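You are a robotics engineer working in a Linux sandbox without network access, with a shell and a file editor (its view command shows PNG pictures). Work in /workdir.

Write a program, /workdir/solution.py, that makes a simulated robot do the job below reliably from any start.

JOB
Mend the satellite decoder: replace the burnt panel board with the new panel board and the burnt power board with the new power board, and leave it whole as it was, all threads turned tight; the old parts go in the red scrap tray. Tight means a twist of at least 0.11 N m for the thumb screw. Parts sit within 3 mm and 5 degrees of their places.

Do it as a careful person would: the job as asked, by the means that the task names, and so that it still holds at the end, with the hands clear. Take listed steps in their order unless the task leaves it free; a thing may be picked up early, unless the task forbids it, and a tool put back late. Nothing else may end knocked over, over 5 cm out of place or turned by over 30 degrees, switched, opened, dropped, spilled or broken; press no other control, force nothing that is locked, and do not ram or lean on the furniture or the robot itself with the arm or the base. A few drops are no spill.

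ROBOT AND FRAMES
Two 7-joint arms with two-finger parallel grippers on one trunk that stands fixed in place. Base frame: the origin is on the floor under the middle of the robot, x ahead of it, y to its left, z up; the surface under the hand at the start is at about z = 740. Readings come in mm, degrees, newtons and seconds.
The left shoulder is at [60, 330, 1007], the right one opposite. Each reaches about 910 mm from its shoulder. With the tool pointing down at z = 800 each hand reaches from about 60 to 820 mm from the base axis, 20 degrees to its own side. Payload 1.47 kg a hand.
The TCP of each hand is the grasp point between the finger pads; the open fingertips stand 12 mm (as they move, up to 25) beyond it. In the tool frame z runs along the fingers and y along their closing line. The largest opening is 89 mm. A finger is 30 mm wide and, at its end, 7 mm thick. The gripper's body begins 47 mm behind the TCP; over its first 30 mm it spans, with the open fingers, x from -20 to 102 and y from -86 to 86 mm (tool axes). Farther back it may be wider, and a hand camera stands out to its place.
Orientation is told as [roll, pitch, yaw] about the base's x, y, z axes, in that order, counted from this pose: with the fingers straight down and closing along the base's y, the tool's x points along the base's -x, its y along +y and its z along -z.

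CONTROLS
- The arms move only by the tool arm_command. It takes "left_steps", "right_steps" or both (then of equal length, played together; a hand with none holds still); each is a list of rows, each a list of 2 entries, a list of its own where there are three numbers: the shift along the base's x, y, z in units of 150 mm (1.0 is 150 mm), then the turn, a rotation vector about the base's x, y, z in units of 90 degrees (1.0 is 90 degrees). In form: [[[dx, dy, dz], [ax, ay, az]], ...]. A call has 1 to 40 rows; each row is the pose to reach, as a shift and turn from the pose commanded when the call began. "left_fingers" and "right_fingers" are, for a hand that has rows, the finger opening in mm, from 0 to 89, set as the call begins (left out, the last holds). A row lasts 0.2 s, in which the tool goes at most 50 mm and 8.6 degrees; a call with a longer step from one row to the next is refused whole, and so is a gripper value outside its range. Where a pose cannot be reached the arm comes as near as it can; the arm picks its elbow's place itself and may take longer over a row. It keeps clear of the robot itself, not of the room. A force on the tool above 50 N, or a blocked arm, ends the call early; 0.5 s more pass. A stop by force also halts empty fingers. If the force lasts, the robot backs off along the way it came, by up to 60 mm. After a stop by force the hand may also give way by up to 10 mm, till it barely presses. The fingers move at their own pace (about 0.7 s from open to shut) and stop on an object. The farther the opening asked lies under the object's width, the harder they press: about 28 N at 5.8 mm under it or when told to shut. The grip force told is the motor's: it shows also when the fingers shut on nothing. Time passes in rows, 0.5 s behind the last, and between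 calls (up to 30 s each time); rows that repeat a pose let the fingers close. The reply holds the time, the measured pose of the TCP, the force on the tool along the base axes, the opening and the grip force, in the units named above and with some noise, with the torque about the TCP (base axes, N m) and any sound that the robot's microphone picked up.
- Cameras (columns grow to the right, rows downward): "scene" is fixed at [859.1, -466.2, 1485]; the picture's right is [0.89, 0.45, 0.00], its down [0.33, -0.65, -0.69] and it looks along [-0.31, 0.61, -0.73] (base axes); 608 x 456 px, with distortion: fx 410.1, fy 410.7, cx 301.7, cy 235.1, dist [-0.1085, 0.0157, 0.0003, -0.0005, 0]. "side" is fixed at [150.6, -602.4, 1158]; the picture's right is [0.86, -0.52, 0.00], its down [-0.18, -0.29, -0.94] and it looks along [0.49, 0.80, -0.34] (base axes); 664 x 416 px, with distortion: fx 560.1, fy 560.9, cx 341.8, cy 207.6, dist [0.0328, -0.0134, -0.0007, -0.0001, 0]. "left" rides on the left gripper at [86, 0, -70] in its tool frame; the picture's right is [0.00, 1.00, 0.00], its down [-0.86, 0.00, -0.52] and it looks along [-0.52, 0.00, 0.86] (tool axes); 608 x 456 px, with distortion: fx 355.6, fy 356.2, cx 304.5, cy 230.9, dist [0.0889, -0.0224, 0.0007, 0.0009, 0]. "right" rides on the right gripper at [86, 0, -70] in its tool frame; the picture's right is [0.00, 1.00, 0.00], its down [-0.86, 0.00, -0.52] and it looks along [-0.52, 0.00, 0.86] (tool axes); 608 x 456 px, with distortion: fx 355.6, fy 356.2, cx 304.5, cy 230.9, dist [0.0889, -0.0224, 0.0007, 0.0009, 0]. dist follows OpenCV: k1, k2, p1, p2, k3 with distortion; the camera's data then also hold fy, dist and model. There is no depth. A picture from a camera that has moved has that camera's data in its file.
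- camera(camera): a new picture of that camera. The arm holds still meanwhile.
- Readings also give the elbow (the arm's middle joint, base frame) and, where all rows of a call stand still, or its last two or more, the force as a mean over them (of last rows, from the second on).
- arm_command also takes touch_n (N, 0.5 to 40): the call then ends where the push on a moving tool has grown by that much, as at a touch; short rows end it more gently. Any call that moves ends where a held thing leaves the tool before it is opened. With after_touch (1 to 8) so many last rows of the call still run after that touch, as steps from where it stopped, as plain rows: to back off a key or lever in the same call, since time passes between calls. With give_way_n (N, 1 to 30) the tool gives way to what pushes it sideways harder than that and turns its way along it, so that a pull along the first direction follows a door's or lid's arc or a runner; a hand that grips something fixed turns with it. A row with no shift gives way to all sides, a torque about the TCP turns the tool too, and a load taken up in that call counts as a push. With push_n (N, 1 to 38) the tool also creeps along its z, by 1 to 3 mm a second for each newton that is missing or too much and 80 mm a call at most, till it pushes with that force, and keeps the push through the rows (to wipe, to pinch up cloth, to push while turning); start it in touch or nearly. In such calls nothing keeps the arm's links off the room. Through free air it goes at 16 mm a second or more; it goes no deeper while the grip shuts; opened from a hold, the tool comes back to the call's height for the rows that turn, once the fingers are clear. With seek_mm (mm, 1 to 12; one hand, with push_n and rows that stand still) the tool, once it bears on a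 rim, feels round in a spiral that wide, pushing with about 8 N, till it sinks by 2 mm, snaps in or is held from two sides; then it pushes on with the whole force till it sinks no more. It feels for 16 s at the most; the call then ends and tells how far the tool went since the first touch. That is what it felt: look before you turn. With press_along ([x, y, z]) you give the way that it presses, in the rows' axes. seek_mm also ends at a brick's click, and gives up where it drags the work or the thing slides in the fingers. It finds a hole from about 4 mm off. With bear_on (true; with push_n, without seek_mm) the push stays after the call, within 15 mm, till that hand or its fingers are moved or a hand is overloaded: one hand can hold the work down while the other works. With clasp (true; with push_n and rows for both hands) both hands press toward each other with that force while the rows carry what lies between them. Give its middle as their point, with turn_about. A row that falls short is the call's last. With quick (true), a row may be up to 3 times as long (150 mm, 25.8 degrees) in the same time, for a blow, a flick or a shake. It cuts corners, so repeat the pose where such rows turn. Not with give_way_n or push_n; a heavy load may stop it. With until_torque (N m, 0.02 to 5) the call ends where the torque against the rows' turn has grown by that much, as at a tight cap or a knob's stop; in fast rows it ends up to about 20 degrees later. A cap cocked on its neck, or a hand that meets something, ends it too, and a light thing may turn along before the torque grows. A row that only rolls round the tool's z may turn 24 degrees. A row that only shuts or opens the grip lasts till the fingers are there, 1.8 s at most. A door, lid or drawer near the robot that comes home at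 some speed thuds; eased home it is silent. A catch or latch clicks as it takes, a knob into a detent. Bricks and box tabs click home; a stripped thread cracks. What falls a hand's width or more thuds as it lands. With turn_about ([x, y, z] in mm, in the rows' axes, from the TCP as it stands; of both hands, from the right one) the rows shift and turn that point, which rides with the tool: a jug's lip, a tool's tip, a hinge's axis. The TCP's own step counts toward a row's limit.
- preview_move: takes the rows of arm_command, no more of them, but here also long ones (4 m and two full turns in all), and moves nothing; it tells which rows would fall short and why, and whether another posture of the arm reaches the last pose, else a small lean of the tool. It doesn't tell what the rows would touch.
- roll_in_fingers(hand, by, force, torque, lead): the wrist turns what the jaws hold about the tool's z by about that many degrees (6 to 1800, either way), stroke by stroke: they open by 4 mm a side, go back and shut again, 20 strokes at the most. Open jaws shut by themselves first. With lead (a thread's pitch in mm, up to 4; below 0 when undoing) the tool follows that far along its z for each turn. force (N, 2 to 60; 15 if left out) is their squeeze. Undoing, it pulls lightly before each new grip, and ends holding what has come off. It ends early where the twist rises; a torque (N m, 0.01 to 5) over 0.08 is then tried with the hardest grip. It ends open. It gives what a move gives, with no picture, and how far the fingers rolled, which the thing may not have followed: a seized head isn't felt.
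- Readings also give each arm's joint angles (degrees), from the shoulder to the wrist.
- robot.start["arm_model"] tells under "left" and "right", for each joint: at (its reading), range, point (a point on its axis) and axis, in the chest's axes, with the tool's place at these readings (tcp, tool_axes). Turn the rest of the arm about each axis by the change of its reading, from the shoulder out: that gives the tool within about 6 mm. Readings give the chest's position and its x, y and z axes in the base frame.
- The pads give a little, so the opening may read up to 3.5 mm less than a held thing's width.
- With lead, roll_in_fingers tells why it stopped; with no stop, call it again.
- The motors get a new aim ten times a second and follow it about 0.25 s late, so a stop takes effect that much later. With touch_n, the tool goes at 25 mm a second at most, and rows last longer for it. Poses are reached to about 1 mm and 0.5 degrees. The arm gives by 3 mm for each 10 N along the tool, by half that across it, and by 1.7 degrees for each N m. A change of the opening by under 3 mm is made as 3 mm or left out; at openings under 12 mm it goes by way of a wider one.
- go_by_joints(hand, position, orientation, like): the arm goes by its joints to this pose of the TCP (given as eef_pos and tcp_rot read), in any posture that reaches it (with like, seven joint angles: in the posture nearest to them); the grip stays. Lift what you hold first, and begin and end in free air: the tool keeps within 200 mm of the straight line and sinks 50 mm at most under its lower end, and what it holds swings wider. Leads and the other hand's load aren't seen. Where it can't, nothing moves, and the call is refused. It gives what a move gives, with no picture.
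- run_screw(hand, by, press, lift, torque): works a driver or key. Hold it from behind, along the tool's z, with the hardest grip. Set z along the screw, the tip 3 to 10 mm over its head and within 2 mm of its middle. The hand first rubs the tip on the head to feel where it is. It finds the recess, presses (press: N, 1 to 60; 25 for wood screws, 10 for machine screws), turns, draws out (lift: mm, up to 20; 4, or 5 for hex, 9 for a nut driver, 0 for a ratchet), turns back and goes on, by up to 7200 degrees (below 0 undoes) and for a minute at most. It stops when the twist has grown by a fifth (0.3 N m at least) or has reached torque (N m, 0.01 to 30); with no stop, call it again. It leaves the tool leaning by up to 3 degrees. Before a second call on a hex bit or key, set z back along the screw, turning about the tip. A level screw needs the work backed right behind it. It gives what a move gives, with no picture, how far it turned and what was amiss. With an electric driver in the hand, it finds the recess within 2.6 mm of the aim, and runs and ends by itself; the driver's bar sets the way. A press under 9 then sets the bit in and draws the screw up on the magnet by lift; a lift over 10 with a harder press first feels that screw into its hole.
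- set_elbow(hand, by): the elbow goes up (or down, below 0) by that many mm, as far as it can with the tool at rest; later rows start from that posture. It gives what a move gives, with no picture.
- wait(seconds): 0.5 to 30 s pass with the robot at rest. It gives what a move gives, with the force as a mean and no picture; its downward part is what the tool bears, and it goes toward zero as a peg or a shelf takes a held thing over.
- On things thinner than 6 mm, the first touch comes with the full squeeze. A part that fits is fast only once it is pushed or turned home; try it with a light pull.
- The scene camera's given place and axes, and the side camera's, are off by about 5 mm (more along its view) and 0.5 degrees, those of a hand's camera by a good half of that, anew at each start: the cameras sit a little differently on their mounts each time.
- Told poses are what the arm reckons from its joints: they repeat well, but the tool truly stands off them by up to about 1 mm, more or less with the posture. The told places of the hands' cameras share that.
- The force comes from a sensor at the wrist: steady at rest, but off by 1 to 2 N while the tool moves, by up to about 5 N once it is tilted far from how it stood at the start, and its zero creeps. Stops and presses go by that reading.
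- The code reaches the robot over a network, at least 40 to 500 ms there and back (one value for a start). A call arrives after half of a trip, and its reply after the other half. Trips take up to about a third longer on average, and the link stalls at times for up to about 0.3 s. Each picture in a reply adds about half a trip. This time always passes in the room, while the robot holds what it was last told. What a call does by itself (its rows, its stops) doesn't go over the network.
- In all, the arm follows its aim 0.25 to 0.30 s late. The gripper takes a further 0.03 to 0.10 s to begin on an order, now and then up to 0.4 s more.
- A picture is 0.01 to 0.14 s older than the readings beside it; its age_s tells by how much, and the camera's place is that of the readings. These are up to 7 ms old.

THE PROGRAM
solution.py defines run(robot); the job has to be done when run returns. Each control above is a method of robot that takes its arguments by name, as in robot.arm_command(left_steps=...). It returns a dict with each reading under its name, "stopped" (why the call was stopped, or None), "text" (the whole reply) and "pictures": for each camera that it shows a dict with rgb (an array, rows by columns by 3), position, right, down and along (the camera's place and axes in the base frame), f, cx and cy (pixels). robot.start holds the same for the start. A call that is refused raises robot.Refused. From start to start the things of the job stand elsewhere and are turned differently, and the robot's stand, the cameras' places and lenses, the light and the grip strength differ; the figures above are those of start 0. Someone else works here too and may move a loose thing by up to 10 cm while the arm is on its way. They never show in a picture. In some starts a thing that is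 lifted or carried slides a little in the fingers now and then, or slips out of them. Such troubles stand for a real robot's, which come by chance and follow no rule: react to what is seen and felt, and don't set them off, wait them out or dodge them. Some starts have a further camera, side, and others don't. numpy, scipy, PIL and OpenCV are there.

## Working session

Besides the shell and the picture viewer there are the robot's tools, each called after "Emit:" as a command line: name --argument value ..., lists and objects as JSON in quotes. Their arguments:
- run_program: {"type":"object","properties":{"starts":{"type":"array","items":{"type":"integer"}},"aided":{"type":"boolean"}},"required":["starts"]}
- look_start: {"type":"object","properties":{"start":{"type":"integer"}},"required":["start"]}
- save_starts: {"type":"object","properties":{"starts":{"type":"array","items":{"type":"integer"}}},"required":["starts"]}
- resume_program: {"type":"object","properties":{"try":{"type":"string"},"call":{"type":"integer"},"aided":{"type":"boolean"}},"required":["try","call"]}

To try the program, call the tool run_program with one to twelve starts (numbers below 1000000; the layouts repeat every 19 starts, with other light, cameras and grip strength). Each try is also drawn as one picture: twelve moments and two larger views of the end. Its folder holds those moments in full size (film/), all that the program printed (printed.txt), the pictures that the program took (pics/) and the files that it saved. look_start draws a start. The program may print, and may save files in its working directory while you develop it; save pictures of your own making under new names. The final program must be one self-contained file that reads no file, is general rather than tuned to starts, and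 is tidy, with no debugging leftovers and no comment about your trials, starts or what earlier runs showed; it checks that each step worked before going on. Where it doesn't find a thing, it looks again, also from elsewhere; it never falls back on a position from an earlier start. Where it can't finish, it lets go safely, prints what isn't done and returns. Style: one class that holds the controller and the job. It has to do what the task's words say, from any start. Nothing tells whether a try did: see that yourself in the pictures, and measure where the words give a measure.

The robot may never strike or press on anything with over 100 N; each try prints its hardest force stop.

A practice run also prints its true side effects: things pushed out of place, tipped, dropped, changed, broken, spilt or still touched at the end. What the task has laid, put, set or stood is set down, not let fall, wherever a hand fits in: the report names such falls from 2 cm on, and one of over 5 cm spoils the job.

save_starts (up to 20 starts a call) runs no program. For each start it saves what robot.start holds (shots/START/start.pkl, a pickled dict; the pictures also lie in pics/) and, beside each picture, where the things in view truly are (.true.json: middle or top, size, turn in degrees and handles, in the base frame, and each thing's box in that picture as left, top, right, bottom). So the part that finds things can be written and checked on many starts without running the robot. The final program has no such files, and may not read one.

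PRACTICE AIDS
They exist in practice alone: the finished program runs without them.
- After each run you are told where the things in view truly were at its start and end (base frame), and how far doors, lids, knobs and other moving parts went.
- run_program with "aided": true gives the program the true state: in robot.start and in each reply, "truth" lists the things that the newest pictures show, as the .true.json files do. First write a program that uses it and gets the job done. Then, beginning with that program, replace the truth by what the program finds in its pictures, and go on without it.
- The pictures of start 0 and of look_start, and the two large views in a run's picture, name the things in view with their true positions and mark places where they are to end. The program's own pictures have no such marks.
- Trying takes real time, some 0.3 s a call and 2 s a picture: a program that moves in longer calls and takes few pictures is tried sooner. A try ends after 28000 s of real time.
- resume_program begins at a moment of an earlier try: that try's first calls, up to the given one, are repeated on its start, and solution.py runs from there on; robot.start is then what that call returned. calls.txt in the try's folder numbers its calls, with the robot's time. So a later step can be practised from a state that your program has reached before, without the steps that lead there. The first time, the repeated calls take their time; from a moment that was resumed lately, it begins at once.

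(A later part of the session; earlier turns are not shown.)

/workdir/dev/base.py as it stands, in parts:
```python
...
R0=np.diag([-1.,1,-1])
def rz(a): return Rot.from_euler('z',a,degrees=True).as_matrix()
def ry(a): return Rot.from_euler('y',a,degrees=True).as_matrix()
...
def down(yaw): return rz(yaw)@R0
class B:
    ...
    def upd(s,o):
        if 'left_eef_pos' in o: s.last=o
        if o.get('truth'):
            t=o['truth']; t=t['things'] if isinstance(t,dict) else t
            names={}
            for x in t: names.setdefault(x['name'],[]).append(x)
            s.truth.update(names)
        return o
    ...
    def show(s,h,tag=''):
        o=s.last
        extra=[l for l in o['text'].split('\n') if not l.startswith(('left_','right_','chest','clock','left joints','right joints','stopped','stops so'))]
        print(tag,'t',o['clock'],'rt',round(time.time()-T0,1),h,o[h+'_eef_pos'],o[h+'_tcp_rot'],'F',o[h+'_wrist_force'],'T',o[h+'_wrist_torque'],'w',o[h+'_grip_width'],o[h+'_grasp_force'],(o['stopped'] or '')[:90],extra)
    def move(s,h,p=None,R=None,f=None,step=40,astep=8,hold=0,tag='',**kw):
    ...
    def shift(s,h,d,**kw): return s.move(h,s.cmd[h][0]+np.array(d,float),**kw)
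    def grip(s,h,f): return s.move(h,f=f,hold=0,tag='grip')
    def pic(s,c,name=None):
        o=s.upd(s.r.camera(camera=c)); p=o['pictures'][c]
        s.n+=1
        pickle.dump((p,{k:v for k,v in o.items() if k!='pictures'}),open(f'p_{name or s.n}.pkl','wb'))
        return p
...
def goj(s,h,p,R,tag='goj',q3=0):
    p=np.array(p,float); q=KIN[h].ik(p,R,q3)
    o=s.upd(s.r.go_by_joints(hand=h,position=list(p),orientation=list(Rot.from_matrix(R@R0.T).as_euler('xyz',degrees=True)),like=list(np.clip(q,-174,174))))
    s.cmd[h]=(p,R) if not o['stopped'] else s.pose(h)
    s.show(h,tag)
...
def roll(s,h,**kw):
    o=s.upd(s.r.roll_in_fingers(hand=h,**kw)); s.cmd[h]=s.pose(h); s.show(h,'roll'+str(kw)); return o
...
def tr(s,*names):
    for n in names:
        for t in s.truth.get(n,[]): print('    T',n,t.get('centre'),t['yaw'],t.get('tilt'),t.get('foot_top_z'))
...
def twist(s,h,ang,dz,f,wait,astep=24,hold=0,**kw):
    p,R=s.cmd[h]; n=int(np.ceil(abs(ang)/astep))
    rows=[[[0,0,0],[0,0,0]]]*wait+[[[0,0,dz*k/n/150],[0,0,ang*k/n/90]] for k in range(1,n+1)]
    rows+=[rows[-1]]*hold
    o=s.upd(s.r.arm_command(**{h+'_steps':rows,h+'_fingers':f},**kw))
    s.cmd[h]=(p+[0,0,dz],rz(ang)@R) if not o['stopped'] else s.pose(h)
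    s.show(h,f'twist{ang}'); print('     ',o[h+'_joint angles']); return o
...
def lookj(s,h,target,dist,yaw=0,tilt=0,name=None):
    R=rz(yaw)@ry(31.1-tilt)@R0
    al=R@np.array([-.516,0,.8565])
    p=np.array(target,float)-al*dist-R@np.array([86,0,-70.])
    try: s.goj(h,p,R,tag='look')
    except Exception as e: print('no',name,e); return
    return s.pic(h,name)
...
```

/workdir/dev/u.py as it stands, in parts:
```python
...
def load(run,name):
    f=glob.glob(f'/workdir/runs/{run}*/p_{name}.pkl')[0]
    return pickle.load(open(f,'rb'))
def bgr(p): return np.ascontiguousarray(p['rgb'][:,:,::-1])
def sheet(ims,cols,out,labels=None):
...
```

```bash
cd /workdir; cut -c1-330 runs/011*/printed.txt | grep -v "^right_\|^left_\|^chest\|^      \[" | head -90
```

```text
push8 t 466.3 rt 30.7 right [447.9, -5.9, 803.3] [0.0, -0.2, 6.3] F [-1.8, -1.0, 7.1] T [-0.04, 0.11, 0.0] w 24.0 27.6  []
]
right joints allow a turn about the tool's z of: [360.0, -70.0]
push14 t 468.0 rt 33.0 right [447.6, -6.1, 799.1] [0.2, -0.5, 6.3] F [1.3, 1.3, 5.9] T [-0.03, 0.02, 0.0] w 24.0 28.0  ['heard: snap']
 force: [-1.24, -0.92, 9.54]
right joints allow a turn about the tool's z of: [360.0, -70.0]
heard: snap
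push20 t 469.8 rt 35.8 right [447.7, -6.0, 798.9] [0.1, -0.5, 6.3] F [-1.7, -1.2, 19.9] T [-0.07, 0.08, 0.0] w 24.0 28.0  []

right joints allow a turn about the tool's z of: [360.0, -70.0]
push26 t 471.5 rt 40.2 right [447.5, -6.1, 798.8] [0.3, -0.8, 6.3] F [-0.7, -0.6, 23.6] T [-0.09, 0.08, 0.0] w 24.0 27.8  []

right joints allow a turn about the tool's z of: [360.0, -70.0]
    T link plug [438.0, -7.0, 772.0] -84.0 1 [762.0, 782.0]
    T new panel board [417.0, 31.0, 765.0] -83.0 2 [751.0, 779.0]
    T decoder base [468.0, 36.0, 763.0] -83.0 0 [740.0, 787.0]
grip t 473.8 rt 45.2 right [447.4, -6.3, 799.0] [0.2, -0.8, 6.3] F [0.4, 0.2, -0.4] T [-0.02, 0.07, -0.01] w 35.8 0.2  []
 t 475.1 rt 46.6 right [441.1, -11.0, 872.9] [-0.3, 0.1, 6.3] F [0.3, 0.0, -0.5] T [0.0, 0.06, -0.01] w 35.8 0.0  []
    T link plug [438.0, -7.0, 773.0] -83.0 0 [763.0, 783.0]
    T new panel board [416.0, 31.0, 765.0] -83.0 2 [751.0, 779.0]
    T decoder base [467.0, 36.0, 763.0] -84.0 0 [740.0, 787.0]
look t 476.7 rt 48.9 right [414.0, 30.1, 921.7] [-0.1, 0.2, 6.7] F [0.4, -0.1, -0.5] T [0.02, 0.07, -0.01] w 35.8 0.0  []
look t 479.7 rt 52.6 right [459.8, 104.0, 947.4] [-0.1, -0.1, -83.6] F [0.1, 0.2, -0.2] T [-0.02, 0.02, -0.01] w 35.8 0.1  []
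goj t 482.3 rt 56.0 right [349.8, -400.2, 900.3] [0.3, 0.0, -83.9] F [0.1, 0.2, -0.4] T [-0.03, 0.02, -0.01] w 35.8 0.1  []
 t 483.6 rt 57.5 right [350.0, -400.2, 900.3] [-0.2, 0.1, -83.8] F [0.1, 0.1, -0.3] T [-0.01, 0.02, -0.01] w 60.2 0.1  []
    T vented cover [352.0, -400.0, 764.0] -84.0 0 [740.0, 789.0]
 t 485.1 rt 59.1 right [348.9, -399.8, 803.5] [-0.1, 0.0, -83.8] F [0.0, 0.2, -0.5] T [-0.02, 0.02, -0.01] w 60.2 0.0  []
grip t 487.0 rt 60.9 right [349.8, -400.1, 803.3] [0.0, 0.0, -83.8] F [-0.3, -0.2, -0.1] T [-0.18, -0.14, -0.08] w 40.0 28.3  []
 t 488.7 rt 63.3 right [349.3, -399.6, 902.8] [-0.1, 0.0, -83.8] F [0.0, 0.3, -3.0] T [-0.02, 0.04, -0.02] w 40.0 28.1  []
 t 492.8 rt 69.5 right [466.2, 36.0, 900.0] [0.0, 0.3, -83.4] F [0.3, 0.1, -3.1] T [0.01, 0.07, 0.0] w 40.0 28.1  []
 t 493.9 rt 70.8 right [466.2, 35.5, 865.2] [-0.1, 0.0, -83.4] F [0.1, 0.2, -2.5] T [-0.01, 0.05, -0.01] w 40.0 27.6  []
    T vented cover [468.0, 35.0, 826.0] -83.0 0 [801.0, 851.0]
    T thumb screw [402.0, 387.0, 748.0] -80.0 90 [737.0, 759.0]
    T thumb screw [535.0, -56.0, 841.0] -16.0 0 [829.0, 852.0]
    T decoder base [467.0, 36.0, 763.0] -84.0 0 [740.0, 787.0]
COVER t 500.9 rt 84.7 right [466.2, 35.7, 813.1] [0.0, 0.0, -83.4] F [-0.4, 0.4, -1.4] T [0.13, -0.01, 0.01] w 40.0 27.7 stopped in row 29 (right hand): the force on the tool changed by as much as was asked; the []
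    T vented cover [469.0, 35.0, 774.0] -83.0 0 [750.0, 799.0]
    T thumb screw [402.0, 387.0, 748.0] -80.0 90 [737.0, 759.0]
    T thumb screw [536.0, -55.0, 794.0] -16.0 0 [782.0, 805.0]
    T decoder base [467.0, 36.0, 763.0] -84.0 0 [740.0, 787.0]
grip t 502.4 rt 88.4 right [466.4, 35.8, 813.3] [0.0, 0.0, -83.4] F [0.1, 0.1, -0.6] T [-0.01, 0.03, -0.01] w 59.5 0.1  []
 t 503.7 rt 89.9 right [466.3, 35.8, 912.5] [0.0, 0.0, -83.4] F [0.3, 0.1, -0.6] T [-0.01, 0.05, -0.02] w 59.5 0.0  []
    T vented cover [469.0, 35.0, 773.0] -83.0 1 [748.0, 799.0]
    T thumb screw [402.0, 387.0, 748.0] -80.0 90 [737.0, 759.0]
    T thumb screw [536.0, -55.0, 794.0] -16.0 0 [782.0, 805.0]
    T decoder base [467.0, 36.0, 763.0] -84.0 0 [740.0, 787.0]
goj t 509.0 rt 96.0 right [536.2, -54.8, 889.9] [0.1, 0.2, 50.0] F [0.2, 0.2, -0.4] T [-0.02, 0.03, -0.01] w 59.5 0.2  []
 t 510.3 rt 97.4 right [536.2, -54.6, 889.9] [0.1, 0.2, 50.0] F [0.2, 0.2, -0.5] T [-0.02, 0.04, -0.01] w 29.4 0.0  []
 t 511.9 rt 99.5 right [535.7, -54.7, 818.0] [0.1, 0.2, 50.1] F [0.3, 0.3, -0.2] T [-0.04, 0.05, -0.01] w 29.4 0.1  []
twist320 t 516.5 rt 103.8 right [536.1, -54.7, 818.4] [-0.3, -0.1, 10.2] F [0.3, 0.1, -0.5] T [-0.01, 0.06, -0.01] w 29.4 0.0  []
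twist-320 t 521.8 rt 113.1 right [535.8, -54.4, 817.6] [0.1, -0.2, 49.7] F [-0.2, 0.8, -0.1] T [-0.02, 0.03, -0.02] w 16.0 28.3  []
    T thumb screw [402.0, 387.0, 748.0] -80.0 90 [737.0, 759.0]
    T thumb screw [536.0, -55.0, 793.0] 24.0 0 [782.0, 805.0]
    T vented cover [469.0, 35.0, 773.0] -84.0 1 [748.0, 799.0]
twist320 t 526.4 rt 119.0 right [535.9, -54.4, 817.2] [0.2, -0.1, 10.3] F [-0.1, 0.4, -0.4] T [-0.04, 0.02, 0.0] w 27.5 0.0  []
twist-320 t 532.1 rt 132.5 right [535.7, -54.5, 816.3] [0.1, -0.2, 49.8] F [-1.7, 0.6, 0.6] T [-0.01, 0.09, -0.02] w 15.7 27.5  []
    T thumb screw [402.0, 387.0, 748.0] -80.0 90 [737.0, 759.0]
    T thumb screw [535.0, -55.0, 792.0] 64.0 0 [781.0, 804.0]
    T vented cover [469.0, 35.0, 773.0] -84.0 1 [748.0, 799.0]
twist320 t 536.8 rt 138.6 right [535.7, -54.9, 816.4] [0.4, 0.0, 10.2] F [0.1, 0.1, -0.1] T [0.0, 0.03, 0.0] w 28.5 0.0  []
twist-320 t 542.5 rt 150.5 right [535.7, -54.5, 815.8] [0.0, -0.2, 49.8] F [-0.1, 0.7, -0.2] T [-0.01, 0.06, -0.02] w 16.0 27.6  []
    T thumb screw [402.0, 387.0, 748.0] -80.0 90 [737.0, 759.0]
    T thumb screw [536.0, -55.0, 792.0] 104.0 0 [780.0, 803.0]
    T vented cover [469.0, 35.0, 773.0] -83.0 1 [748.0, 799.0]
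twist320 t 547.1 rt 155.3 right [535.8, -54.5, 816.2] [0.0, -0.3, 10.3] F [0.2, 0.0, -0.6] T [0.02, 0.04, -0.02] w 27.5 0.0  []
twist-320 t 552.9 rt 165.5 right [536.0, -55.0, 815.5] [0.2, 0.0, 49.9] F [0.2, 0.5, -0.4] T [-0.01, 0.04, -0.03] w 16.0 27.9  []
    T thumb screw [402.0, 387.0, 748.0] -80.0 90 [737.0, 759.0]
    T thumb screw [536.0, -55.0, 791.0] 144.0 0 [780.0, 803.0]
    T vented cover [469.0, 35.0, 773.0] -83.0 1 [748.0, 799.0]
twist320 t 557.7 rt 172.9 right [536.0, -54.7, 815.9] [-0.3, -0.1, 10.2] F [0.2, 0.0, -0.2] T [0.0, 0.05, -0.02] w 27.5 0.0  []
twist-320 t 562.7 rt 186.2 right [536.0, -54.7, 815.2] [-0.1, 0.0, 49.7] F [0.1, 0.6, -0.3] T [-0.03, 0.02, 0.0] w 15.7 28.5  []
    T thumb screw [402.0, 387.0, 748.0] -80.0 90 [737.0, 759.0]
    T thumb screw [536.0, -55.0, 791.0] -176.0 0 [779.0, 802.0]
    T vented cover [469.0, 35.0, 773.0] -83.0 1 [748.0, 799.0]
twist320 t 567.3 rt 193.1 right [535.5, -55.0, 815.0] [0.0, -0.2, 10.1] F [-0.1, 0.0, -0.4] T [0.0, 0.0, -0.02] w 28.5 0.1  []
twist-320 t 572.5 rt 203.5 right [535.6, -55.1, 814.2] [-0.1, 0.1, 49.8] F [-1.9, -1.8, 0.3] T [0.06, 0.07, 0.0] w 16.0 28.2  []
    T thumb screw [402.0, 387.0, 748.0] -80.0 90 [737.0, 759.0]
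    T thumb screw [536.0, -55.0, 790.0] -137.0 0 [778.0, 801.0]
    T vented cover [469.0, 35.0, 773.0] -84.0 1 [748.0, 799.0]
twist320 t 577.2 rt 208.1 right [536.2, -54.6, 814.7] [-0.1, 0.0, 10.1] F [0.2, 0.6, -0.3] T [-0.04, 0.03, 0.0] w 27.5 0.0  []
twist-320 t 582.0 rt 218.8 right [535.3, -54.4, 813.7] [-0.1, -0.1, 121.3] F [-0.3, 0.6, -0.4] T [0.01, 0.06, -0.04] w 16.0 27.9 stopped in row 16 (right hand): the torque grew by the amount asked; the commanded pose is []
    T thumb screw [402.0, 387.0, 748.0] -80.0 90 [737.0, 759.0]
    T thumb screw [536.0, -55.0, 789.0] -24.0 0 [778.0, 801.0]
    T vented cover [469.0, 35.0, 774.0] -84.0 0 [750.0, 799.0]
clock: 582.0
right joints allow a turn about the tool's z of: [120.0, -300.0]
stopped in row 16 (right hand): the torque grew by the amount asked; the commanded pose is now the measured one
```

```bash
cd /workdir/dev; python3 -c "
from u import *
n=['q6','all','all2','c3','c4','c5','c6','t0','t6']
sheet([bgr(load('011',k)[0]) for k in n],3,'a',n)"
```

```text
(no output)
```

View /workdir/v/a.png

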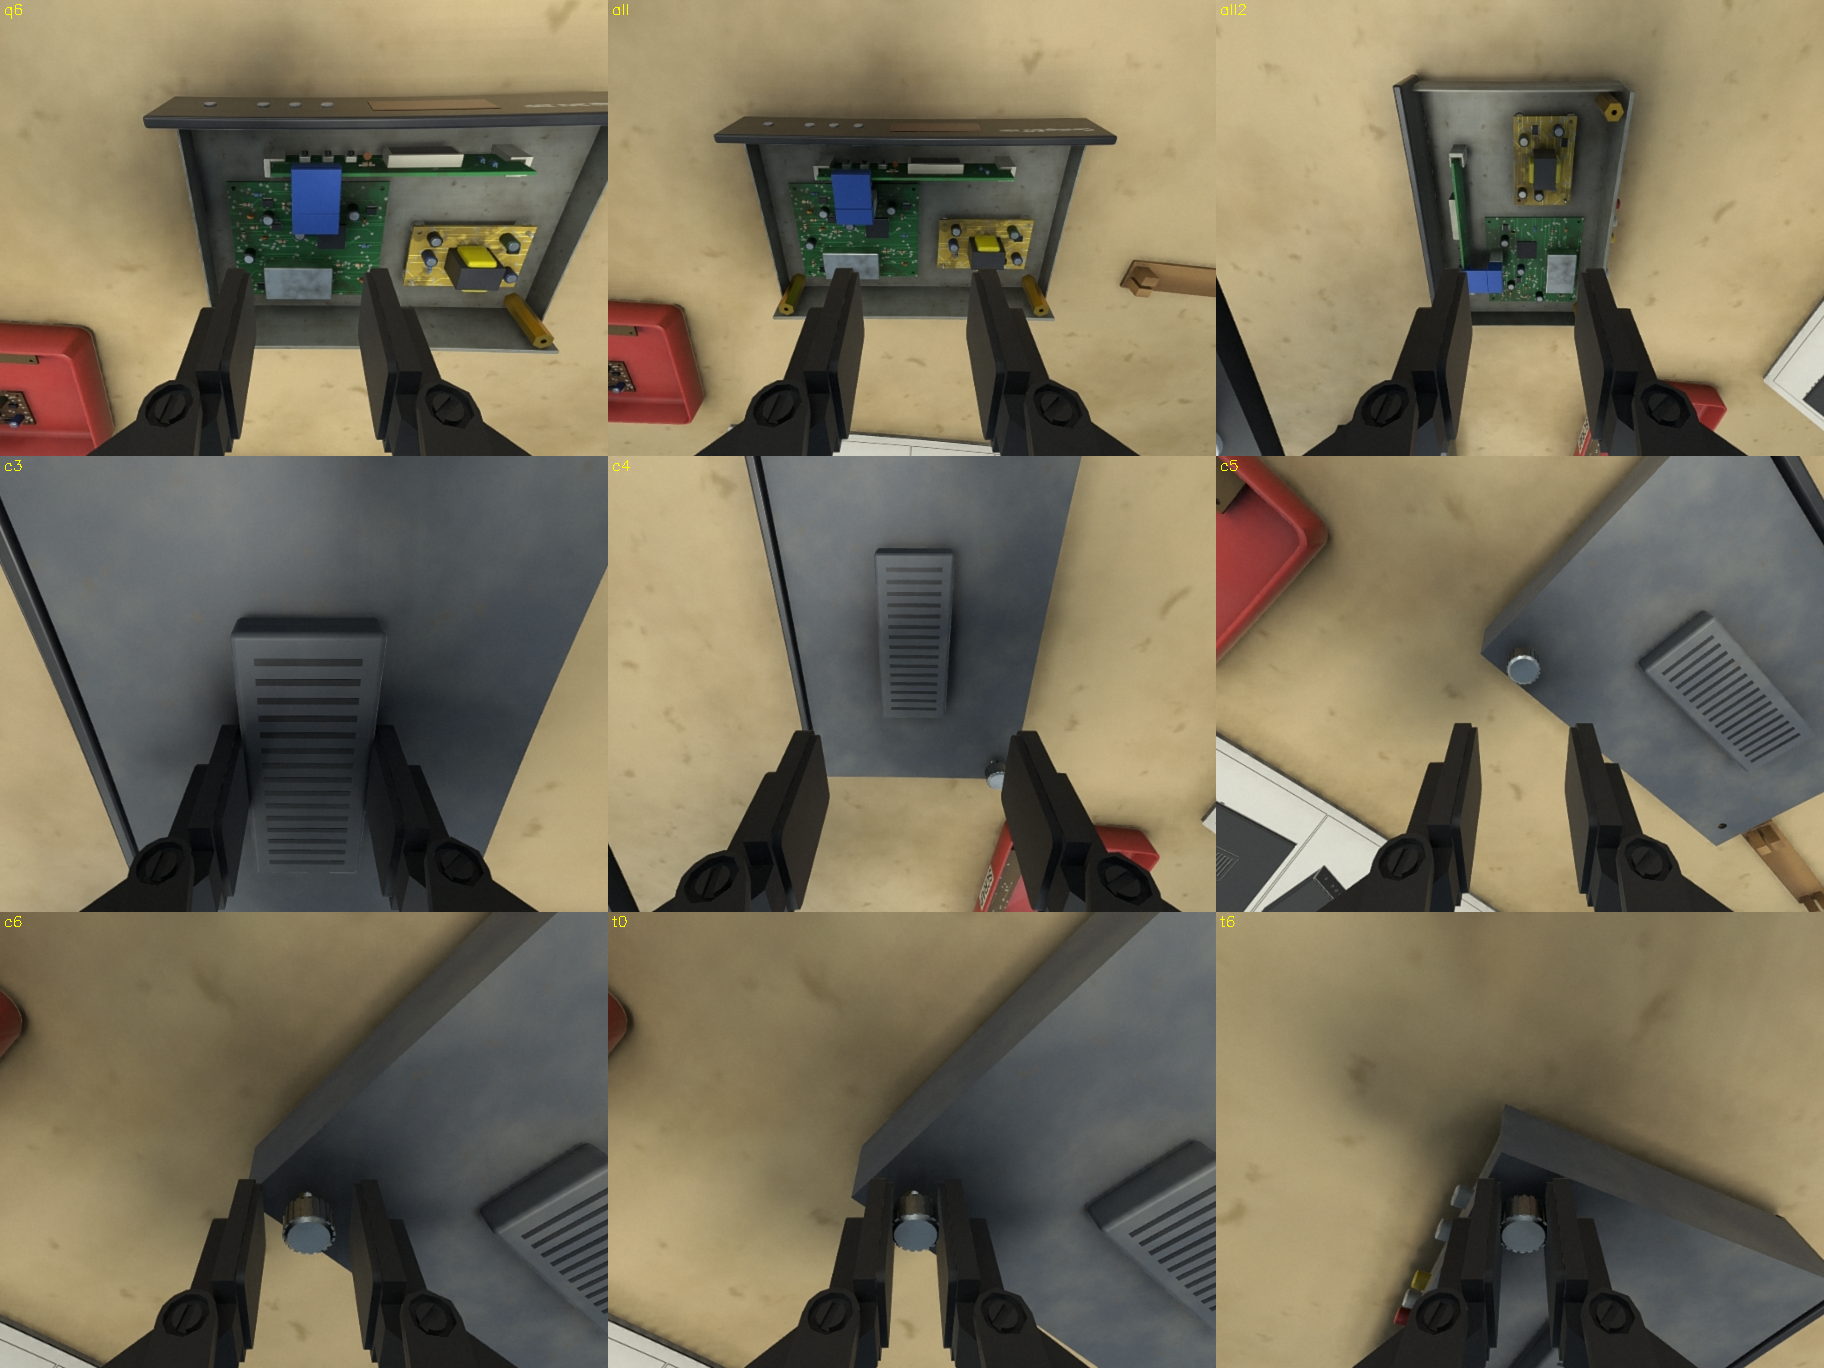

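```bash
cd /workdir; grep -h "vented" runs/004*/printed.txt | cut -c1-150 | head -5; tail -2 runs/011*/calls.txt; grep -n -A3 "^push14" runs/011*/printed.txt | cut -c1-200; grep -n "force: \[-1.24" runs/011*/printed.txt; cat > dev/e11.py <<'EOF'
def run(robot):
    b=B(robot); h='right'; Y=-83.5
    O=np.array([468,35.5,740])+rz(-84)@np.array([-.95,56.93,0])-rz(Y)@np.array([0,58,0])
    D=lambda x,y,z: O+rz(Y)@np.array([x,y,z])
    for k in range(30):
        o=b.twist(h,-2,0,0,0,hold=3)
        if k==0: print(o['text']); print(o.keys())
        if abs(o['right_wrist_torque'][2])>0.27: break
    b.pic(h,'t'); b.tr('thumb screw','decoder base')
    b.twist(h,1,0,0,0,hold=3)
    b.grip(h,30); b.shift(h,[0,0,80])
    b.goj(h,D(0,-.7,150),down(Y)); b.move(h,D(0,-.7,72.5),f=60,hold=1); b.grip(h,0)
    b.shift(h,[0,0,20],step=4,hold=3,tag='lift'); b.pic(h,'l0'); b.tr('decoder base','vented cover')
    b.move(h,[430,-50,833],down(-120),step=10,astep=4); b.pic(h,'l1'); b.pic('side','l2'); b.tr('decoder base','vented cover')
    b.shift(h,[0,0,-25],step=2,touch_n=10,tag='set'); b.grip(h,60); b.shift(h,[0,0,80]); b.pic(h,'l3'); b.tr('decoder base','vented cover')
EOF
cat dev/base.py dev/e11.py > solution.py
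```

```text
    T vented cover [470.0, 37.0, 838.0] -84.0 1 [813.0, 864.0]
    T vented cover [352.0, -399.0, 764.0] -84.0 0 [740.0, 789.0]
[{'name': 'decoder base', 'centre': [468.0, 35.0, 763.0], 'size': [228.0, 155.0, 47.0], 'yaw': -84.0, 'tilt': 0, 'foot_top_z': [740.0, 787.0]}, {'name
332 582.0 s arm_command
333 582.2 s camera
12:push14 t 468.0 rt 33.0 right [447.6, -6.1, 799.1] [0.2, -0.5, 6.3] F [1.3, 1.3, 5.9] T [-0.03, 0.02, 0.0] w 24.0 28.0  ['heard: snap']
13- force: [-1.24, -0.92, 9.54]
14-right_wrist_torque: [-0.03, 0.02, 0.0]
15-right_grip_width: 24.0
13: force: [-1.24, -0.92, 9.54]
```

Emit:
resume_program --try "011_start1" --call 333 --aided true

```text
start 1: the program ran to its end; ended at 653 s after 46 calls; force stops 0; side effects: none; picture: runs/012_start1/film.png
truly, at the start (base frame, mm): decoder base middle [468.0, 36.0, 763.0], turned -84.0 degrees; new power board middle [624.0, 410.0, 752.0], turned -3.0 degrees; new panel board middle [628.0, 250.0, 744.0], turned -86.0 degrees; vented cover middle [468.0, 36.0, 774.0], turned -84.0 degrees; thumb screw middle [514.0, 139.0, 789.0], turned -84.0 degrees; thumb screw middle [535.0, -56.0, 789.0], turned -84.0 degrees; red scrap tray top [650.0, -260.0, 744.0], turned -90.0 degrees
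truly, at the end (base frame, mm): decoder base middle [431.0, -51.0, 763.0], turned -120.0 degrees; vented cover middle [431.0, -52.0, 774.0], turned -120.0 degrees; thumb screw middle [402.0, 387.0, 748.0], turned -80.0 degrees; thumb screw middle [431.0, -165.0, 789.0], turned -92.0 degrees; burnt panel board middle [598.0, -260.0, 748.0], turned -91.0 degrees; burnt power board middle [680.0, -260.0, 756.0], turned -90.0 degrees; red scrap tray top [650.0, -260.0, 744.0], turned -90.0 degrees; scrap tray middle [650.0, -260.0, 754.0], turned -90.0 degrees; decoder leaflet middle [861.0, 67.0, 873.0], turned -91.0 degrees
 [0.07, 0.0, 0.02] w 16.0 27.9  []
      [30.8, 26.0, -0.9, 109.0, 0.9, 44.7, 143.7]
twist-2 t 626.7 rt 327.9 right [535.7, -54.6, 813.8] [0.1, -0.2, 63.3] F [-0.3, 0.0, 0.2] T [0.0, 0.01, 0.04] w 16.0 27.8  []
      [31.3, 26.1, -1.4, 108.8, 1.1, 45.0, 145.9]
twist-2 t 628.3 rt 331.3 right [535.8, -54.6, 813.8] [0.1, -0.2, 61.4] F [0.6, 0.4, -0.4] T [0.04, 0.02, 0.07] w 16.0 27.3  []
      [31.6, 26.1, -1.7, 108.8, 1.4, 45.1, 147.7]
    T thumb screw [402.0, 387.0, 748.0] -80.0 90 [737.0, 759.0]
    T thumb screw [535.0, -56.0, 789.0] -56.0 0 [778.0, 801.0]
    T decoder base [467.0, 36.0, 763.0] -84.0 0 [740.0, 787.0]
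twist1 t 630.1 rt 336.5 right [535.6, -54.5, 813.8] [-0.2, -0.2, 62.3] F [0.2, -0.1, -0.4] T [0.04, 0.07, -0.06] w 16.0 27.9  []
      [31.7, 26.0, -1.7, 109.0, 0.9, 44.7, 147.2]
grip t 631.2 rt 338.3 right [535.7, -54.5, 813.7] [-0.2, -0.2, 62.3] F [0.0, -0.1, -0.3] T [0.02, 0.01, 0.0] w 29.4 0.1  []
 t 632.4 rt 339.6 right [534.6, -55.3, 893.4] [-0.2, -0.2, 62.3] F [0.2, 0.0, -0.5] T [0.01, 0.05, -0.01] w 29.4 0.1  []
goj t 637.2 rt 345.3 right [466.2, 35.9, 890.4] [0.1, 0.1, -83.3] F [0.2, -0.1, -0.3] T [0.02, 0.04, 0.0] w 29.4 0.0  []
 t 638.6 rt 346.8 right [466.3, 35.8, 812.7] [0.1, 0.1, -83.4] F [0.2, 0.0, -0.2] T [0.0, 0.05, 0.0] w 59.5 0.0  []
grip t 640.4 rt 350.6 right [466.2, 35.9, 812.8] [0.1, 0.1, -83.5] F [0.1, 0.2, -0.3] T [0.0, 0.04, 0.05] w 40.0 27.4  []
lift t 642.8 rt 357.6 right [466.5, 36.0, 832.5] [0.1, 0.1, -83.4] F [0.3, 0.0, -7.5] T [0.06, 0.06, 0.0] w 40.0 27.9  []
    T decoder base [468.0, 36.0, 782.0] -84.0 0 [757.0, 807.0]
    T vented cover [469.0, 35.0, 794.0] -84.0 0 [769.0, 819.0]
 t 645.8 rt 366.8 right [430.2, -50.3, 832.6] [-0.1, -0.3, -119.8] F [0.2, 0.2, -7.3] T [0.0, 0.02, -0.01] w 40.0 27.7  []
    T decoder base [430.0, -51.0, 782.0] -120.0 1 [757.0, 807.0]
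    T vented cover [431.0, -52.0, 794.0] -120.0 0 [769.0, 819.0]
set t 650.0 rt 379.3 right [430.3, -50.4, 813.4] [0.0, 0.1, -119.9] F [-0.1, -0.5, -5.2] T [0.09, 0.02, 0.01] w 40.0 28.0 stopped in row 13 (right hand): the force on the tool changed by as much as was asked; the []
grip t 651.1 rt 381.7 right [430.5, -50.1, 812.9] [0.0, 0.1, -119.9] F [0.2, 0.0, -0.2] T [0.01, 0.04, 0.0] w 59.5 0.2  []
 t 652.2 rt 383.0 right [429.5, -50.7, 892.6] [0.0, 0.2, -119.9] F [0.2, 0.1, -0.4] T [0.0, 0.06, 0.01] w 59.5 0.2  []
    T decoder base [431.0, -51.0, 763.0] -120.0 0 [740.0, 787.0]
    T vented cover [431.0, -52.0, 774.0] -120.0 0 [750.0, 799.0]
```

```bash
cd /workdir; grep "^twist\|dict_keys" runs/012*/printed.txt | cut -c1-500 | sed 's/rt [0-9.]* right//' 
```

```text
twist-2 t 583.9  [535.5, -54.6, 813.9] [-0.1, -0.1, 119.6] F [0.1, 0.2, -0.3] T [-0.04, 0.02, 0.03] w 16.0 27.8  []
dict_keys(['stopped', 'text', 'clock', 'left_eef_pos', 'left_tcp_rot', 'left_wrist_force', 'left_mean force', 'left_wrist_torque', 'left_grip_width', 'left_grasp_force', 'left_joint angles', 'left_elbow', 'right_eef_pos', 'right_tcp_rot', 'right_wrist_force', 'right_mean force', 'right_wrist_torque', 'right_grip_width', 'right_grasp_force', 'right_joint angles', 'right_elbow', "right joints allow a turn about the tool's z of", 'chest position', 'chest axes', 'truth', 'pictures'])
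twist-2 t 585.4  [535.5, -54.6, 813.9] [-0.1, -0.1, 117.5] F [0.2, 0.1, -0.3] T [-0.01, 0.03, 0.0] w 16.0 28.1  []
twist-2 t 586.9  [535.5, -54.6, 813.9] [0.0, -0.1, 115.6] F [0.2, 0.1, -0.3] T [0.02, 0.04, 0.01] w 16.0 27.9  []
twist-2 t 588.4  [535.5, -54.6, 813.9] [-0.1, -0.1, 113.5] F [0.2, 0.2, -0.5] T [0.02, 0.05, 0.02] w 16.0 28.1  []
twist-2 t 590.0  [535.5, -54.6, 813.9] [-0.1, -0.1, 111.4] F [0.4, -0.1, -0.2] T [0.01, 0.06, 0.02] w 16.0 27.5  []
twist-2 t 591.5  [535.5, -54.4, 813.9] [-0.1, -0.1, 109.6] F [0.3, 0.5, -0.3] T [-0.06, 0.05, 0.03] w 16.0 27.9  []
twist-2 t 593.0  [535.5, -54.4, 813.9] [-0.1, -0.1, 107.3] F [0.2, 0.3, -0.2] T [0.0, 0.06, 0.02] w 16.0 27.7  []
twist-2 t 594.6  [535.6, -54.6, 813.9] [0.0, -0.1, 105.4] F [0.7, 0.3, -0.4] T [-0.07, 0.09, 0.03] w 15.7 28.3  []
twist-2 t 596.1  [535.6, -54.5, 813.9] [0.1, -0.1, 103.5] F [-0.1, 0.1, 0.1] T [0.01, 0.05, 0.02] w 15.7 27.4  []
twist-2 t 597.6  [535.6, -54.5, 813.9] [0.0, -0.1, 101.4] F [1.2, 0.9, -0.2] T [0.03, 0.02, 0.01] w 15.7 27.6  []
twist-2 t 599.2  [535.6, -54.4, 813.9] [0.0, -0.1, 99.5] F [0.3, 0.2, -0.4] T [-0.01, 0.03, 0.04] w 15.7 28.1  []
twist-2 t 600.7  [535.6, -54.3, 813.9] [0.0, -0.1, 97.5] F [0.6, 0.2, -0.4] T [-0.01, 0.06, 0.03] w 15.7 27.8  []
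twist-2 t 602.2  [535.7, -54.3, 813.9] [0.0, -0.1, 95.5] F [0.4, 0.6, -0.3] T [-0.01, 0.04, 0.03] w 15.7 28.2  []
twist-2 t 603.8  [535.7, -54.4, 813.9] [0.0, -0.1, 93.4] F [0.4, 0.4, -0.3] T [-0.04, 0.05, 0.03] w 15.7 28.2  []
twist-2 t 605.3  [535.7, -54.4, 813.9] [0.1, -0.1, 91.5] F [0.8, 0.6, -0.4] T [-0.03, 0.08, 0.06] w 15.7 28.3  []
twist-2 t 606.8  [535.7, -54.3, 813.8] [0.0, -0.1, 89.5] F [0.2, -0.1, -0.4] T [-0.02, -0.02, 0.06] w 15.7 27.7  []
twist-2 t 608.4  [535.7, -54.3, 813.8] [0.0, -0.2, 87.5] F [-0.2, -0.3, 0.2] T [0.07, 0.07, 0.03] w 15.7 28.0  []
twist-2 t 609.9  [535.8, -54.2, 813.8] [0.1, -0.2, 85.5] F [0.7, 0.2, -0.4] T [0.03, 0.1, 0.05] w 15.7 28.1  []
twist-2 t 611.4  [535.8, -54.2, 813.8] [0.1, -0.2, 83.6] F [0.3, 0.2, -0.2] T [0.02, 0.04, 0.04] w 15.7 27.9  []
twist-2 t 612.9  [535.6, -54.6, 813.8] [0.1, -0.2, 81.6] F [0.6, 0.4, -0.1] T [-0.03, 0.0, 0.07] w 15.7 27.7  []
twist-2 t 614.5  [535.6, -54.5, 813.8] [0.0, -0.2, 79.6] F [0.8, 0.5, -0.2] T [0.0, 0.03, 0.05] w 15.7 27.9  []
twist-2 t 616.0  [535.6, -54.5, 813.8] [0.0, -0.2, 77.7] F [-0.4, -0.4, 0.5] T [0.03, 0.08, 0.05] w 15.7 28.3  []
twist-2 t 617.5  [535.6, -54.4, 813.8] [0.0, -0.3, 75.6] F [0.3, 0.5, -0.4] T [-0.03, -0.03, 0.1] w 15.7 27.7  []
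twist-2 t 619.1  [535.6, -54.5, 813.8] [0.0, -0.3, 73.6] F [0.4, 0.0, -0.3] T [0.01, 0.07, 0.01] w 16.0 27.7  []
twist-2 t 620.6  [535.7, -54.4, 813.8] [0.1, -0.3, 71.7] F [0.5, 0.6, -0.2] T [-0.05, 0.05, 0.08] w 16.0 27.2  []
twist-2 t 622.1  [535.8, -54.4, 813.8] [0.1, -0.3, 69.6] F [0.1, -0.2, 0.1] T [0.03, 0.01, 0.04] w 16.0 27.8  []
twist-2 t 623.7  [535.9, -54.2, 813.8] [0.1, -0.3, 67.6] F [1.5, 1.3, -0.3] T [0.02, -0.07, 0.05] w 16.0 27.7  []
twist-2 t 625.2  [535.7, -54.6, 813.8] [0.1, -0.4, 65.7] F [0.8, 0.8, -0.4] T [0.07, 0.0, 0.02] w 16.0 27.9  []
twist-2 t 626.7  [535.7, -54.6, 813.8] [0.1, -0.2, 63.3] F [-0.3, 0.0, 0.2] T [0.0, 0.01, 0.04] w 16.0 27.8  []
twist-2 t 628.3  [535.8, -54.6, 813.8] [0.1, -0.2, 61.4] F [0.6, 0.4, -0.4] T [0.04, 0.02, 0.07] w 16.0 27.3  []
twist1 t 630.1  [535.6, -54.5, 813.8] [-0.2, -0.2, 62.3] F [0.2, -0.1, -0.4] T [0.04, 0.07, -0.06] w 16.0 27.9  []
```

```bash
cd /workdir; cat > dev/e12.py <<'EOF'
def run(robot):
    b=B(robot); h='right'
    b.twist(h,240,0,28,3)
    b.grip(h,0)
    for t in (0.06,0.08,0.11,0.11,0.14,0.14,0.17,0.2,0.24):
        o=b.twist(h,-40,0,0,0,astep=4,until_torque=t); print('   asked',t)
        b.pic(h,'t'); b.tr('thumb screw')
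        b.upd(robot.wait(seconds=1)); b.show(h,'rest')
        if o['right_joint angles'][6]>130: b.twist(h,240,0,28,3); b.grip(h,0)
    b.tr('decoder base')
    o=b.roll(h,by=90,torque=0.15,lead=0.7); print(o['text'][-600:])
    b.pic(h,'t'); b.tr('thumb screw')
EOF
cat dev/base.py dev/e12.py > solution.py
```

```text
(no output)
```

Emit:
resume_program --try "011_start1" --call 333 --aided true

```text
start 1: the program ran to its end; ended at 632 s after 31 calls; force stops 0; side effects: none; picture: runs/013_start1/film.png
truly, at the start (base frame, mm): decoder base middle [468.0, 36.0, 763.0], turned -84.0 degrees; new power board middle [624.0, 410.0, 752.0], turned -3.0 degrees; new panel board middle [628.0, 250.0, 744.0], turned -86.0 degrees; vented cover middle [468.0, 36.0, 774.0], turned -84.0 degrees; thumb screw middle [514.0, 139.0, 789.0], turned -84.0 degrees; thumb screw middle [535.0, -56.0, 789.0], turned -84.0 degrees; red scrap tray top [650.0, -260.0, 744.0], turned -90.0 degrees
truly, at the end (base frame, mm): decoder base middle [468.0, 36.0, 763.0], turned -84.0 degrees; vented cover middle [469.0, 35.0, 774.0], turned -84.0 degrees; thumb screw middle [402.0, 387.0, 748.0], turned -80.0 degrees; thumb screw middle [536.0, -55.0, 789.0], turned -56.0 degrees; burnt panel board middle [598.0, -260.0, 748.0], turned -91.0 degrees; burnt power board middle [680.0, -260.0, 756.0], turned -90.0 degrees; red scrap tray top [650.0, -260.0, 744.0], turned -90.0 degrees; scrap tray middle [650.0, -260.0, 754.0], turned -90.0 degrees; decoder leaflet middle [861.0, 67.0, 873.0], turned -91.0 degrees
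 [0.1, 0.0, -32.6] F [0.3, 0.7, 0.1] T [-0.1, 0.05, -0.05] w 15.7 28.0 stopped in row 3 (right hand): the torque grew by the amount asked; the commanded pose is  []
      [-9.8, 35.1, 45.2, 107.3, -31.8, 50.9, -96.4]
   asked 0.17
    T thumb screw [402.0, 387.0, 748.0] -80.0 90 [737.0, 759.0]
    T thumb screw [536.0, -55.0, 789.0] -47.0 0 [778.0, 801.0]
rest t 610.3 rt 68.6 right [535.9, -54.9, 813.8] [0.1, 0.0, -32.5] F [-0.1, 0.5, 0.0] T [0.0, 0.06, -0.03] w 15.7 28.0  []
twist-40 t 611.6 rt 72.0 right [536.2, -55.1, 813.8] [0.0, 0.0, -37.9] F [0.4, 0.3, -0.3] T [0.0, 0.06, -0.1] w 15.7 27.9 stopped in row 3 (right hand): the torque grew by the amount asked; the commanded pose is  []
      [-9.0, 34.7, 44.1, 107.3, -30.9, 50.6, -91.7]
   asked 0.2
    T thumb screw [402.0, 387.0, 748.0] -80.0 90 [737.0, 759.0]
    T thumb screw [536.0, -55.0, 789.0] -51.0 0 [778.0, 801.0]
rest t 613.6 rt 77.5 right [536.2, -55.1, 813.8] [0.0, 0.0, -37.7] F [0.5, 0.1, -0.2] T [0.0, 0.07, 0.0] w 15.7 27.8  []
twist-40 t 617.1 rt 87.5 right [535.9, -55.1, 813.7] [-0.1, 0.1, -77.5] F [-0.3, 0.1, -0.6] T [-0.01, 0.01, 0.17] w 16.0 28.5  []
      [-2.8, 31.7, 36.7, 107.8, -24.5, 48.6, -56.2]
   asked 0.24
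    T thumb screw [402.0, 387.0, 748.0] -80.0 90 [737.0, 759.0]
    T thumb screw [536.0, -55.0, 789.0] -55.0 0 [778.0, 801.0]
rest t 619.1 rt 93.4 right [535.8, -55.1, 813.7] [0.0, 0.1, -77.7] F [-0.2, 0.1, -0.5] T [0.04, -0.05, 0.0] w 16.0 27.2  []
    T decoder base [468.0, 36.0, 763.0] -84.0 0 [740.0, 787.0]
roll{'by': 90, 'torque': 0.15, 'lead': 0.7} t 631.4 rt 117.2 right [535.8, -54.9, 813.7] [0.0, 0.2, -104.7] F [0.3, 0.3, -0.3] T [-0.04, 0.05, -0.01] w 24.3 0.0 the twist at the wrist rose to the torque asked for ['fingers rolled: 21.0', 'strokes: 2']
24.1, -1.0, 143.2, -0.4, 61.0, -123.2]
left_elbow: [-12.0, 328.1, 1296.0]
right_eef_pos: [535.8, -54.9, 813.7]
right_tcp_rot: [0.0, 0.2, -104.7]
right_wrist_force: [0.3, 0.3, -0.3]
right_mean force: [0.23, 0.25, -0.26]
right_wrist_torque: [-0.04, 0.05, -0.01]
right_grip_width: 24.3
right_grasp_force: 0.0
right_joint angles: [1.8, 29.9, 31.2, 108.2, -20.4, 47.3, -31.7]
right_elbow: [243.9, -297.1, 1239.1]
chest position: [0.0, -0.0, 1007.0]
chest axes: [[1.0, 0.0, 0.0], [0.0, 1.0, 0.0], [0.0, 0.0, 1.0]]
fingers rolled: 21.0
strokes: 2
stopped: the twist at the wrist rose to the torque asked for
    T thumb screw [402.0, 387.0, 748.0] -80.0 90 [737.0, 759.0]
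    T thumb screw [536.0, -55.0, 789.0] -56.0 0 [778.0, 801.0]
```

```bash
cd /workdir; grep -v "402.0, 387\|^      \[" runs/013*/printed.txt | cut -c1-400 | sed 's/rt [0-9.]* right//' 
```

```text
twist240 t 586.0  [535.5, -54.6, 814.0] [0.2, -0.1, 1.6] F [0.4, -0.4, -0.6] T [0.06, 0.07, 0.0] w 27.5 0.0  []
grip t 587.1  [535.6, -54.8, 814.0] [0.2, -0.1, 1.5] F [0.2, -0.9, -0.4] T [0.02, 0.05, 0.01] w 16.0 27.8  []
twist-40 t 588.2  [535.6, -54.8, 814.0] [0.2, -0.1, -0.2] F [0.6, 0.1, -0.4] T [-0.02, 0.09, -0.03] w 16.0 27.4 stopped in row 2 (right hand): the torque grew by the amount asked; the commanded pose is  []
   asked 0.06
    T thumb screw [536.0, -55.0, 789.0] -26.0 0 [778.0, 801.0]
rest t 590.2  [535.6, -54.8, 814.0] [0.2, -0.1, -0.2] F [0.4, 0.2, -0.4] T [-0.02, 0.08, -0.02] w 16.0 27.5  []
twist-40 t 591.4  [535.6, -54.8, 814.0] [0.2, -0.1, -4.2] F [0.5, 0.2, -0.2] T [0.04, 0.03, -0.04] w 16.0 28.1 stopped in row 3 (right hand): the torque grew by the amount asked; the commanded pose is  []
   asked 0.08
    T thumb screw [536.0, -55.0, 789.0] -30.0 0 [778.0, 801.0]
rest t 593.4  [535.6, -54.8, 814.0] [0.2, -0.1, -4.1] F [0.1, -0.1, -0.3] T [0.03, 0.01, -0.02] w 16.0 27.8  []
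twist-40 t 595.5  [535.9, -54.8, 813.9] [0.1, -0.1, -18.6] F [0.1, 0.2, -0.2] T [0.01, 0.01, -0.07] w 15.7 28.1 stopped in row 6 (right hand): the torque grew by the amount asked; the commanded pose is  []
   asked 0.11
    T thumb screw [536.0, -55.0, 789.0] -34.0 0 [778.0, 801.0]
rest t 597.5  [535.9, -54.8, 813.9] [0.1, -0.1, -18.5] F [0.0, -0.2, -0.3] T [-0.01, 0.01, 0.0] w 15.7 27.5  []
twist-40 t 598.6  [536.0, -54.8, 813.9] [0.1, -0.1, -20.0] F [-0.3, 0.4, 0.0] T [-0.07, 0.03, -0.05] w 15.7 27.7 stopped in row 2 (right hand): the torque grew by the amount asked; the commanded pose is  []
   asked 0.11
    T thumb screw [536.0, -55.0, 789.0] -35.0 0 [778.0, 801.0]
rest t 600.6  [536.0, -54.8, 813.9] [0.1, -0.1, -19.9] F [0.0, 0.2, -0.3] T [-0.04, 0.0, -0.01] w 15.7 27.5  []
twist-40 t 601.9  [535.9, -54.8, 813.9] [0.1, -0.1, -25.4] F [0.3, 0.5, -0.3] T [-0.14, 0.02, -0.04] w 15.7 27.8 stopped in row 3 (right hand): the torque grew by the amount asked; the commanded pose is  []
   asked 0.14
    T thumb screw [536.0, -55.0, 789.0] -40.0 0 [778.0, 801.0]
rest t 603.9  [535.9, -54.8, 813.9] [0.1, 0.0, -25.3] F [-0.1, 0.3, -0.1] T [-0.06, 0.05, 0.01] w 15.7 27.5  []
twist-40 t 605.0  [536.2, -55.0, 813.8] [0.1, -0.1, -28.1] F [0.5, 0.3, -0.2] T [-0.1, 0.07, -0.09] w 15.7 28.2 stopped in row 3 (right hand): the torque grew by the amount asked; the commanded pose is  []
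   asked 0.14
    T thumb screw [536.0, -55.0, 789.0] -43.0 0 [778.0, 801.0]
rest t 607.1  [536.2, -55.0, 813.8] [0.1, -0.1, -27.9] F [0.9, -0.5, -0.4] T [0.03, -0.04, -0.02] w 15.7 28.2  []
twist-40 t 608.3  [535.9, -54.9, 813.8] [0.1, 0.0, -32.6] F [0.3, 0.7, 0.1] T [-0.1, 0.05, -0.05] w 15.7 28.0 stopped in row 3 (right hand): the torque grew by the amount asked; the commanded pose is  []
   asked 0.17
    T thumb screw [536.0, -55.0, 789.0] -47.0 0 [778.0, 801.0]
rest t 610.3  [535.9, -54.9, 813.8] [0.1, 0.0, -32.5] F [-0.1, 0.5, 0.0] T [0.0, 0.06, -0.03] w 15.7 28.0  []
twist-40 t 611.6  [536.2, -55.1, 813.8] [0.0, 0.0, -37.9] F [0.4, 0.3, -0.3] T [0.0, 0.06, -0.1] w 15.7 27.9 stopped in row 3 (right hand): the torque grew by the amount asked; the commanded pose is  []
   asked 0.2
    T thumb screw [536.0, -55.0, 789.0] -51.0 0 [778.0, 801.0]
rest t 613.6  [536.2, -55.1, 813.8] [0.0, 0.0, -37.7] F [0.5, 0.1, -0.2] T [0.0, 0.07, 0.0] w 15.7 27.8  []
twist-40 t 617.1  [535.9, -55.1, 813.7] [-0.1, 0.1, -77.5] F [-0.3, 0.1, -0.6] T [-0.01, 0.01, 0.17] w 16.0 28.5  []
   asked 0.24
    T thumb screw [536.0, -55.0, 789.0] -55.0 0 [778.0, 801.0]
rest t 619.1  [535.8, -55.1, 813.7] [0.0, 0.1, -77.7] F [-0.2, 0.1, -0.5] T [0.04, -0.05, 0.0] w 16.0 27.2  []
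    T decoder base [468.0, 36.0, 763.0] -84.0 0 [740.0, 787.0]
roll{'by': 90, 'torque': 0.15, 'lead': 0.7} t 631.4  [535.8, -54.9, 813.7] [0.0, 0.2, -104.7] F [0.3, 0.3, -0.3] T [-0.04, 0.05, -0.01] w 24.3 0.0 the twist at the wrist rose to the torque asked for ['fingers rolled: 21.0', 'strokes: 2']
24.1, -1.0, 143.2, -0.4, 61.0, -123.2]
left_elbow: [-12.0, 328.1, 1296.0]
right_eef_pos: [535.8, -54.9, 813.7]
right_tcp_rot: [0.0, 0.2, -104.7]
right_wrist_force: [0.3, 0.3, -0.3]
right_mean force: [0.23, 0.25, -0.26]
right_wrist_torque: [-0.04, 0.05, -0.01]
right_grip_width: 24.3
right_grasp_force: 0.0
right_joint angles: [1.8, 29.9, 31.2, 108.2, -20.4, 47.3, -31.7]
right_elbow: [243.9, -297.1, 1239.1]
chest position: [0.0, -0.0, 1007.0]
chest axes: [[1.0, 0.0, 0.0], [0.0, 1.0, 0.0], [0.0, 0.0, 1.0]]
fingers rolled: 21.0
strokes: 2
stopped: the twist at the wrist rose to the torque asked for
    T thumb screw [536.0, -55.0, 789.0] -56.0 0 [778.0, 801.0]
```

```bash
cd /workdir
cat > dev/e13.py <<'EOF'
def cam_pose(c,yaw,tilt):
    R=rz(yaw)@ry(31.1-tilt)@R0
    return np.array(c,float)-R@np.array([86,0,-70.]),R
def run(robot):
    b=B(robot); t=time.time()
    def go(h,p,R):
        try: b.goj(h,p,R); return True
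        except Exception as e: print('NO',h,p,e)
    go('left',*cam_pose([450,400,1200],20,8)); b.pic('left','s0')
    go('right',*cam_pose([450,-60,1200],0,8)); b.pic('right','s1')
    go('right',*cam_pose([450,-330,1200],-20,8)); b.pic('right','s2')
    go('left',*cam_pose([450,150,1200],0,8)); b.pic('left','s3')
    pickle.dump(b.truth,open('truth.pkl','wb'))
    for n,k in (('new panel board','np'),('new power board','nw')):
        c=np.array(b.truth[n][0]['centre']); az=np.degrees(np.arctan2(c[1]-330,c[0]-60))
        b.lookj('left',c,230,az+25,20,k)
    go('left',[330,330,1000],down(45))
    c=np.array(b.truth['vented cover'][0]['centre']); az=np.degrees(np.arctan2(c[1]+330,c[0]-60))
    b.lookj('right',c,330,az-25,25,'dec')
    print('real',time.time()-t,time.time())
EOF
cat dev/base.py dev/e13.py > solution.py
```

```text
(no output)
```

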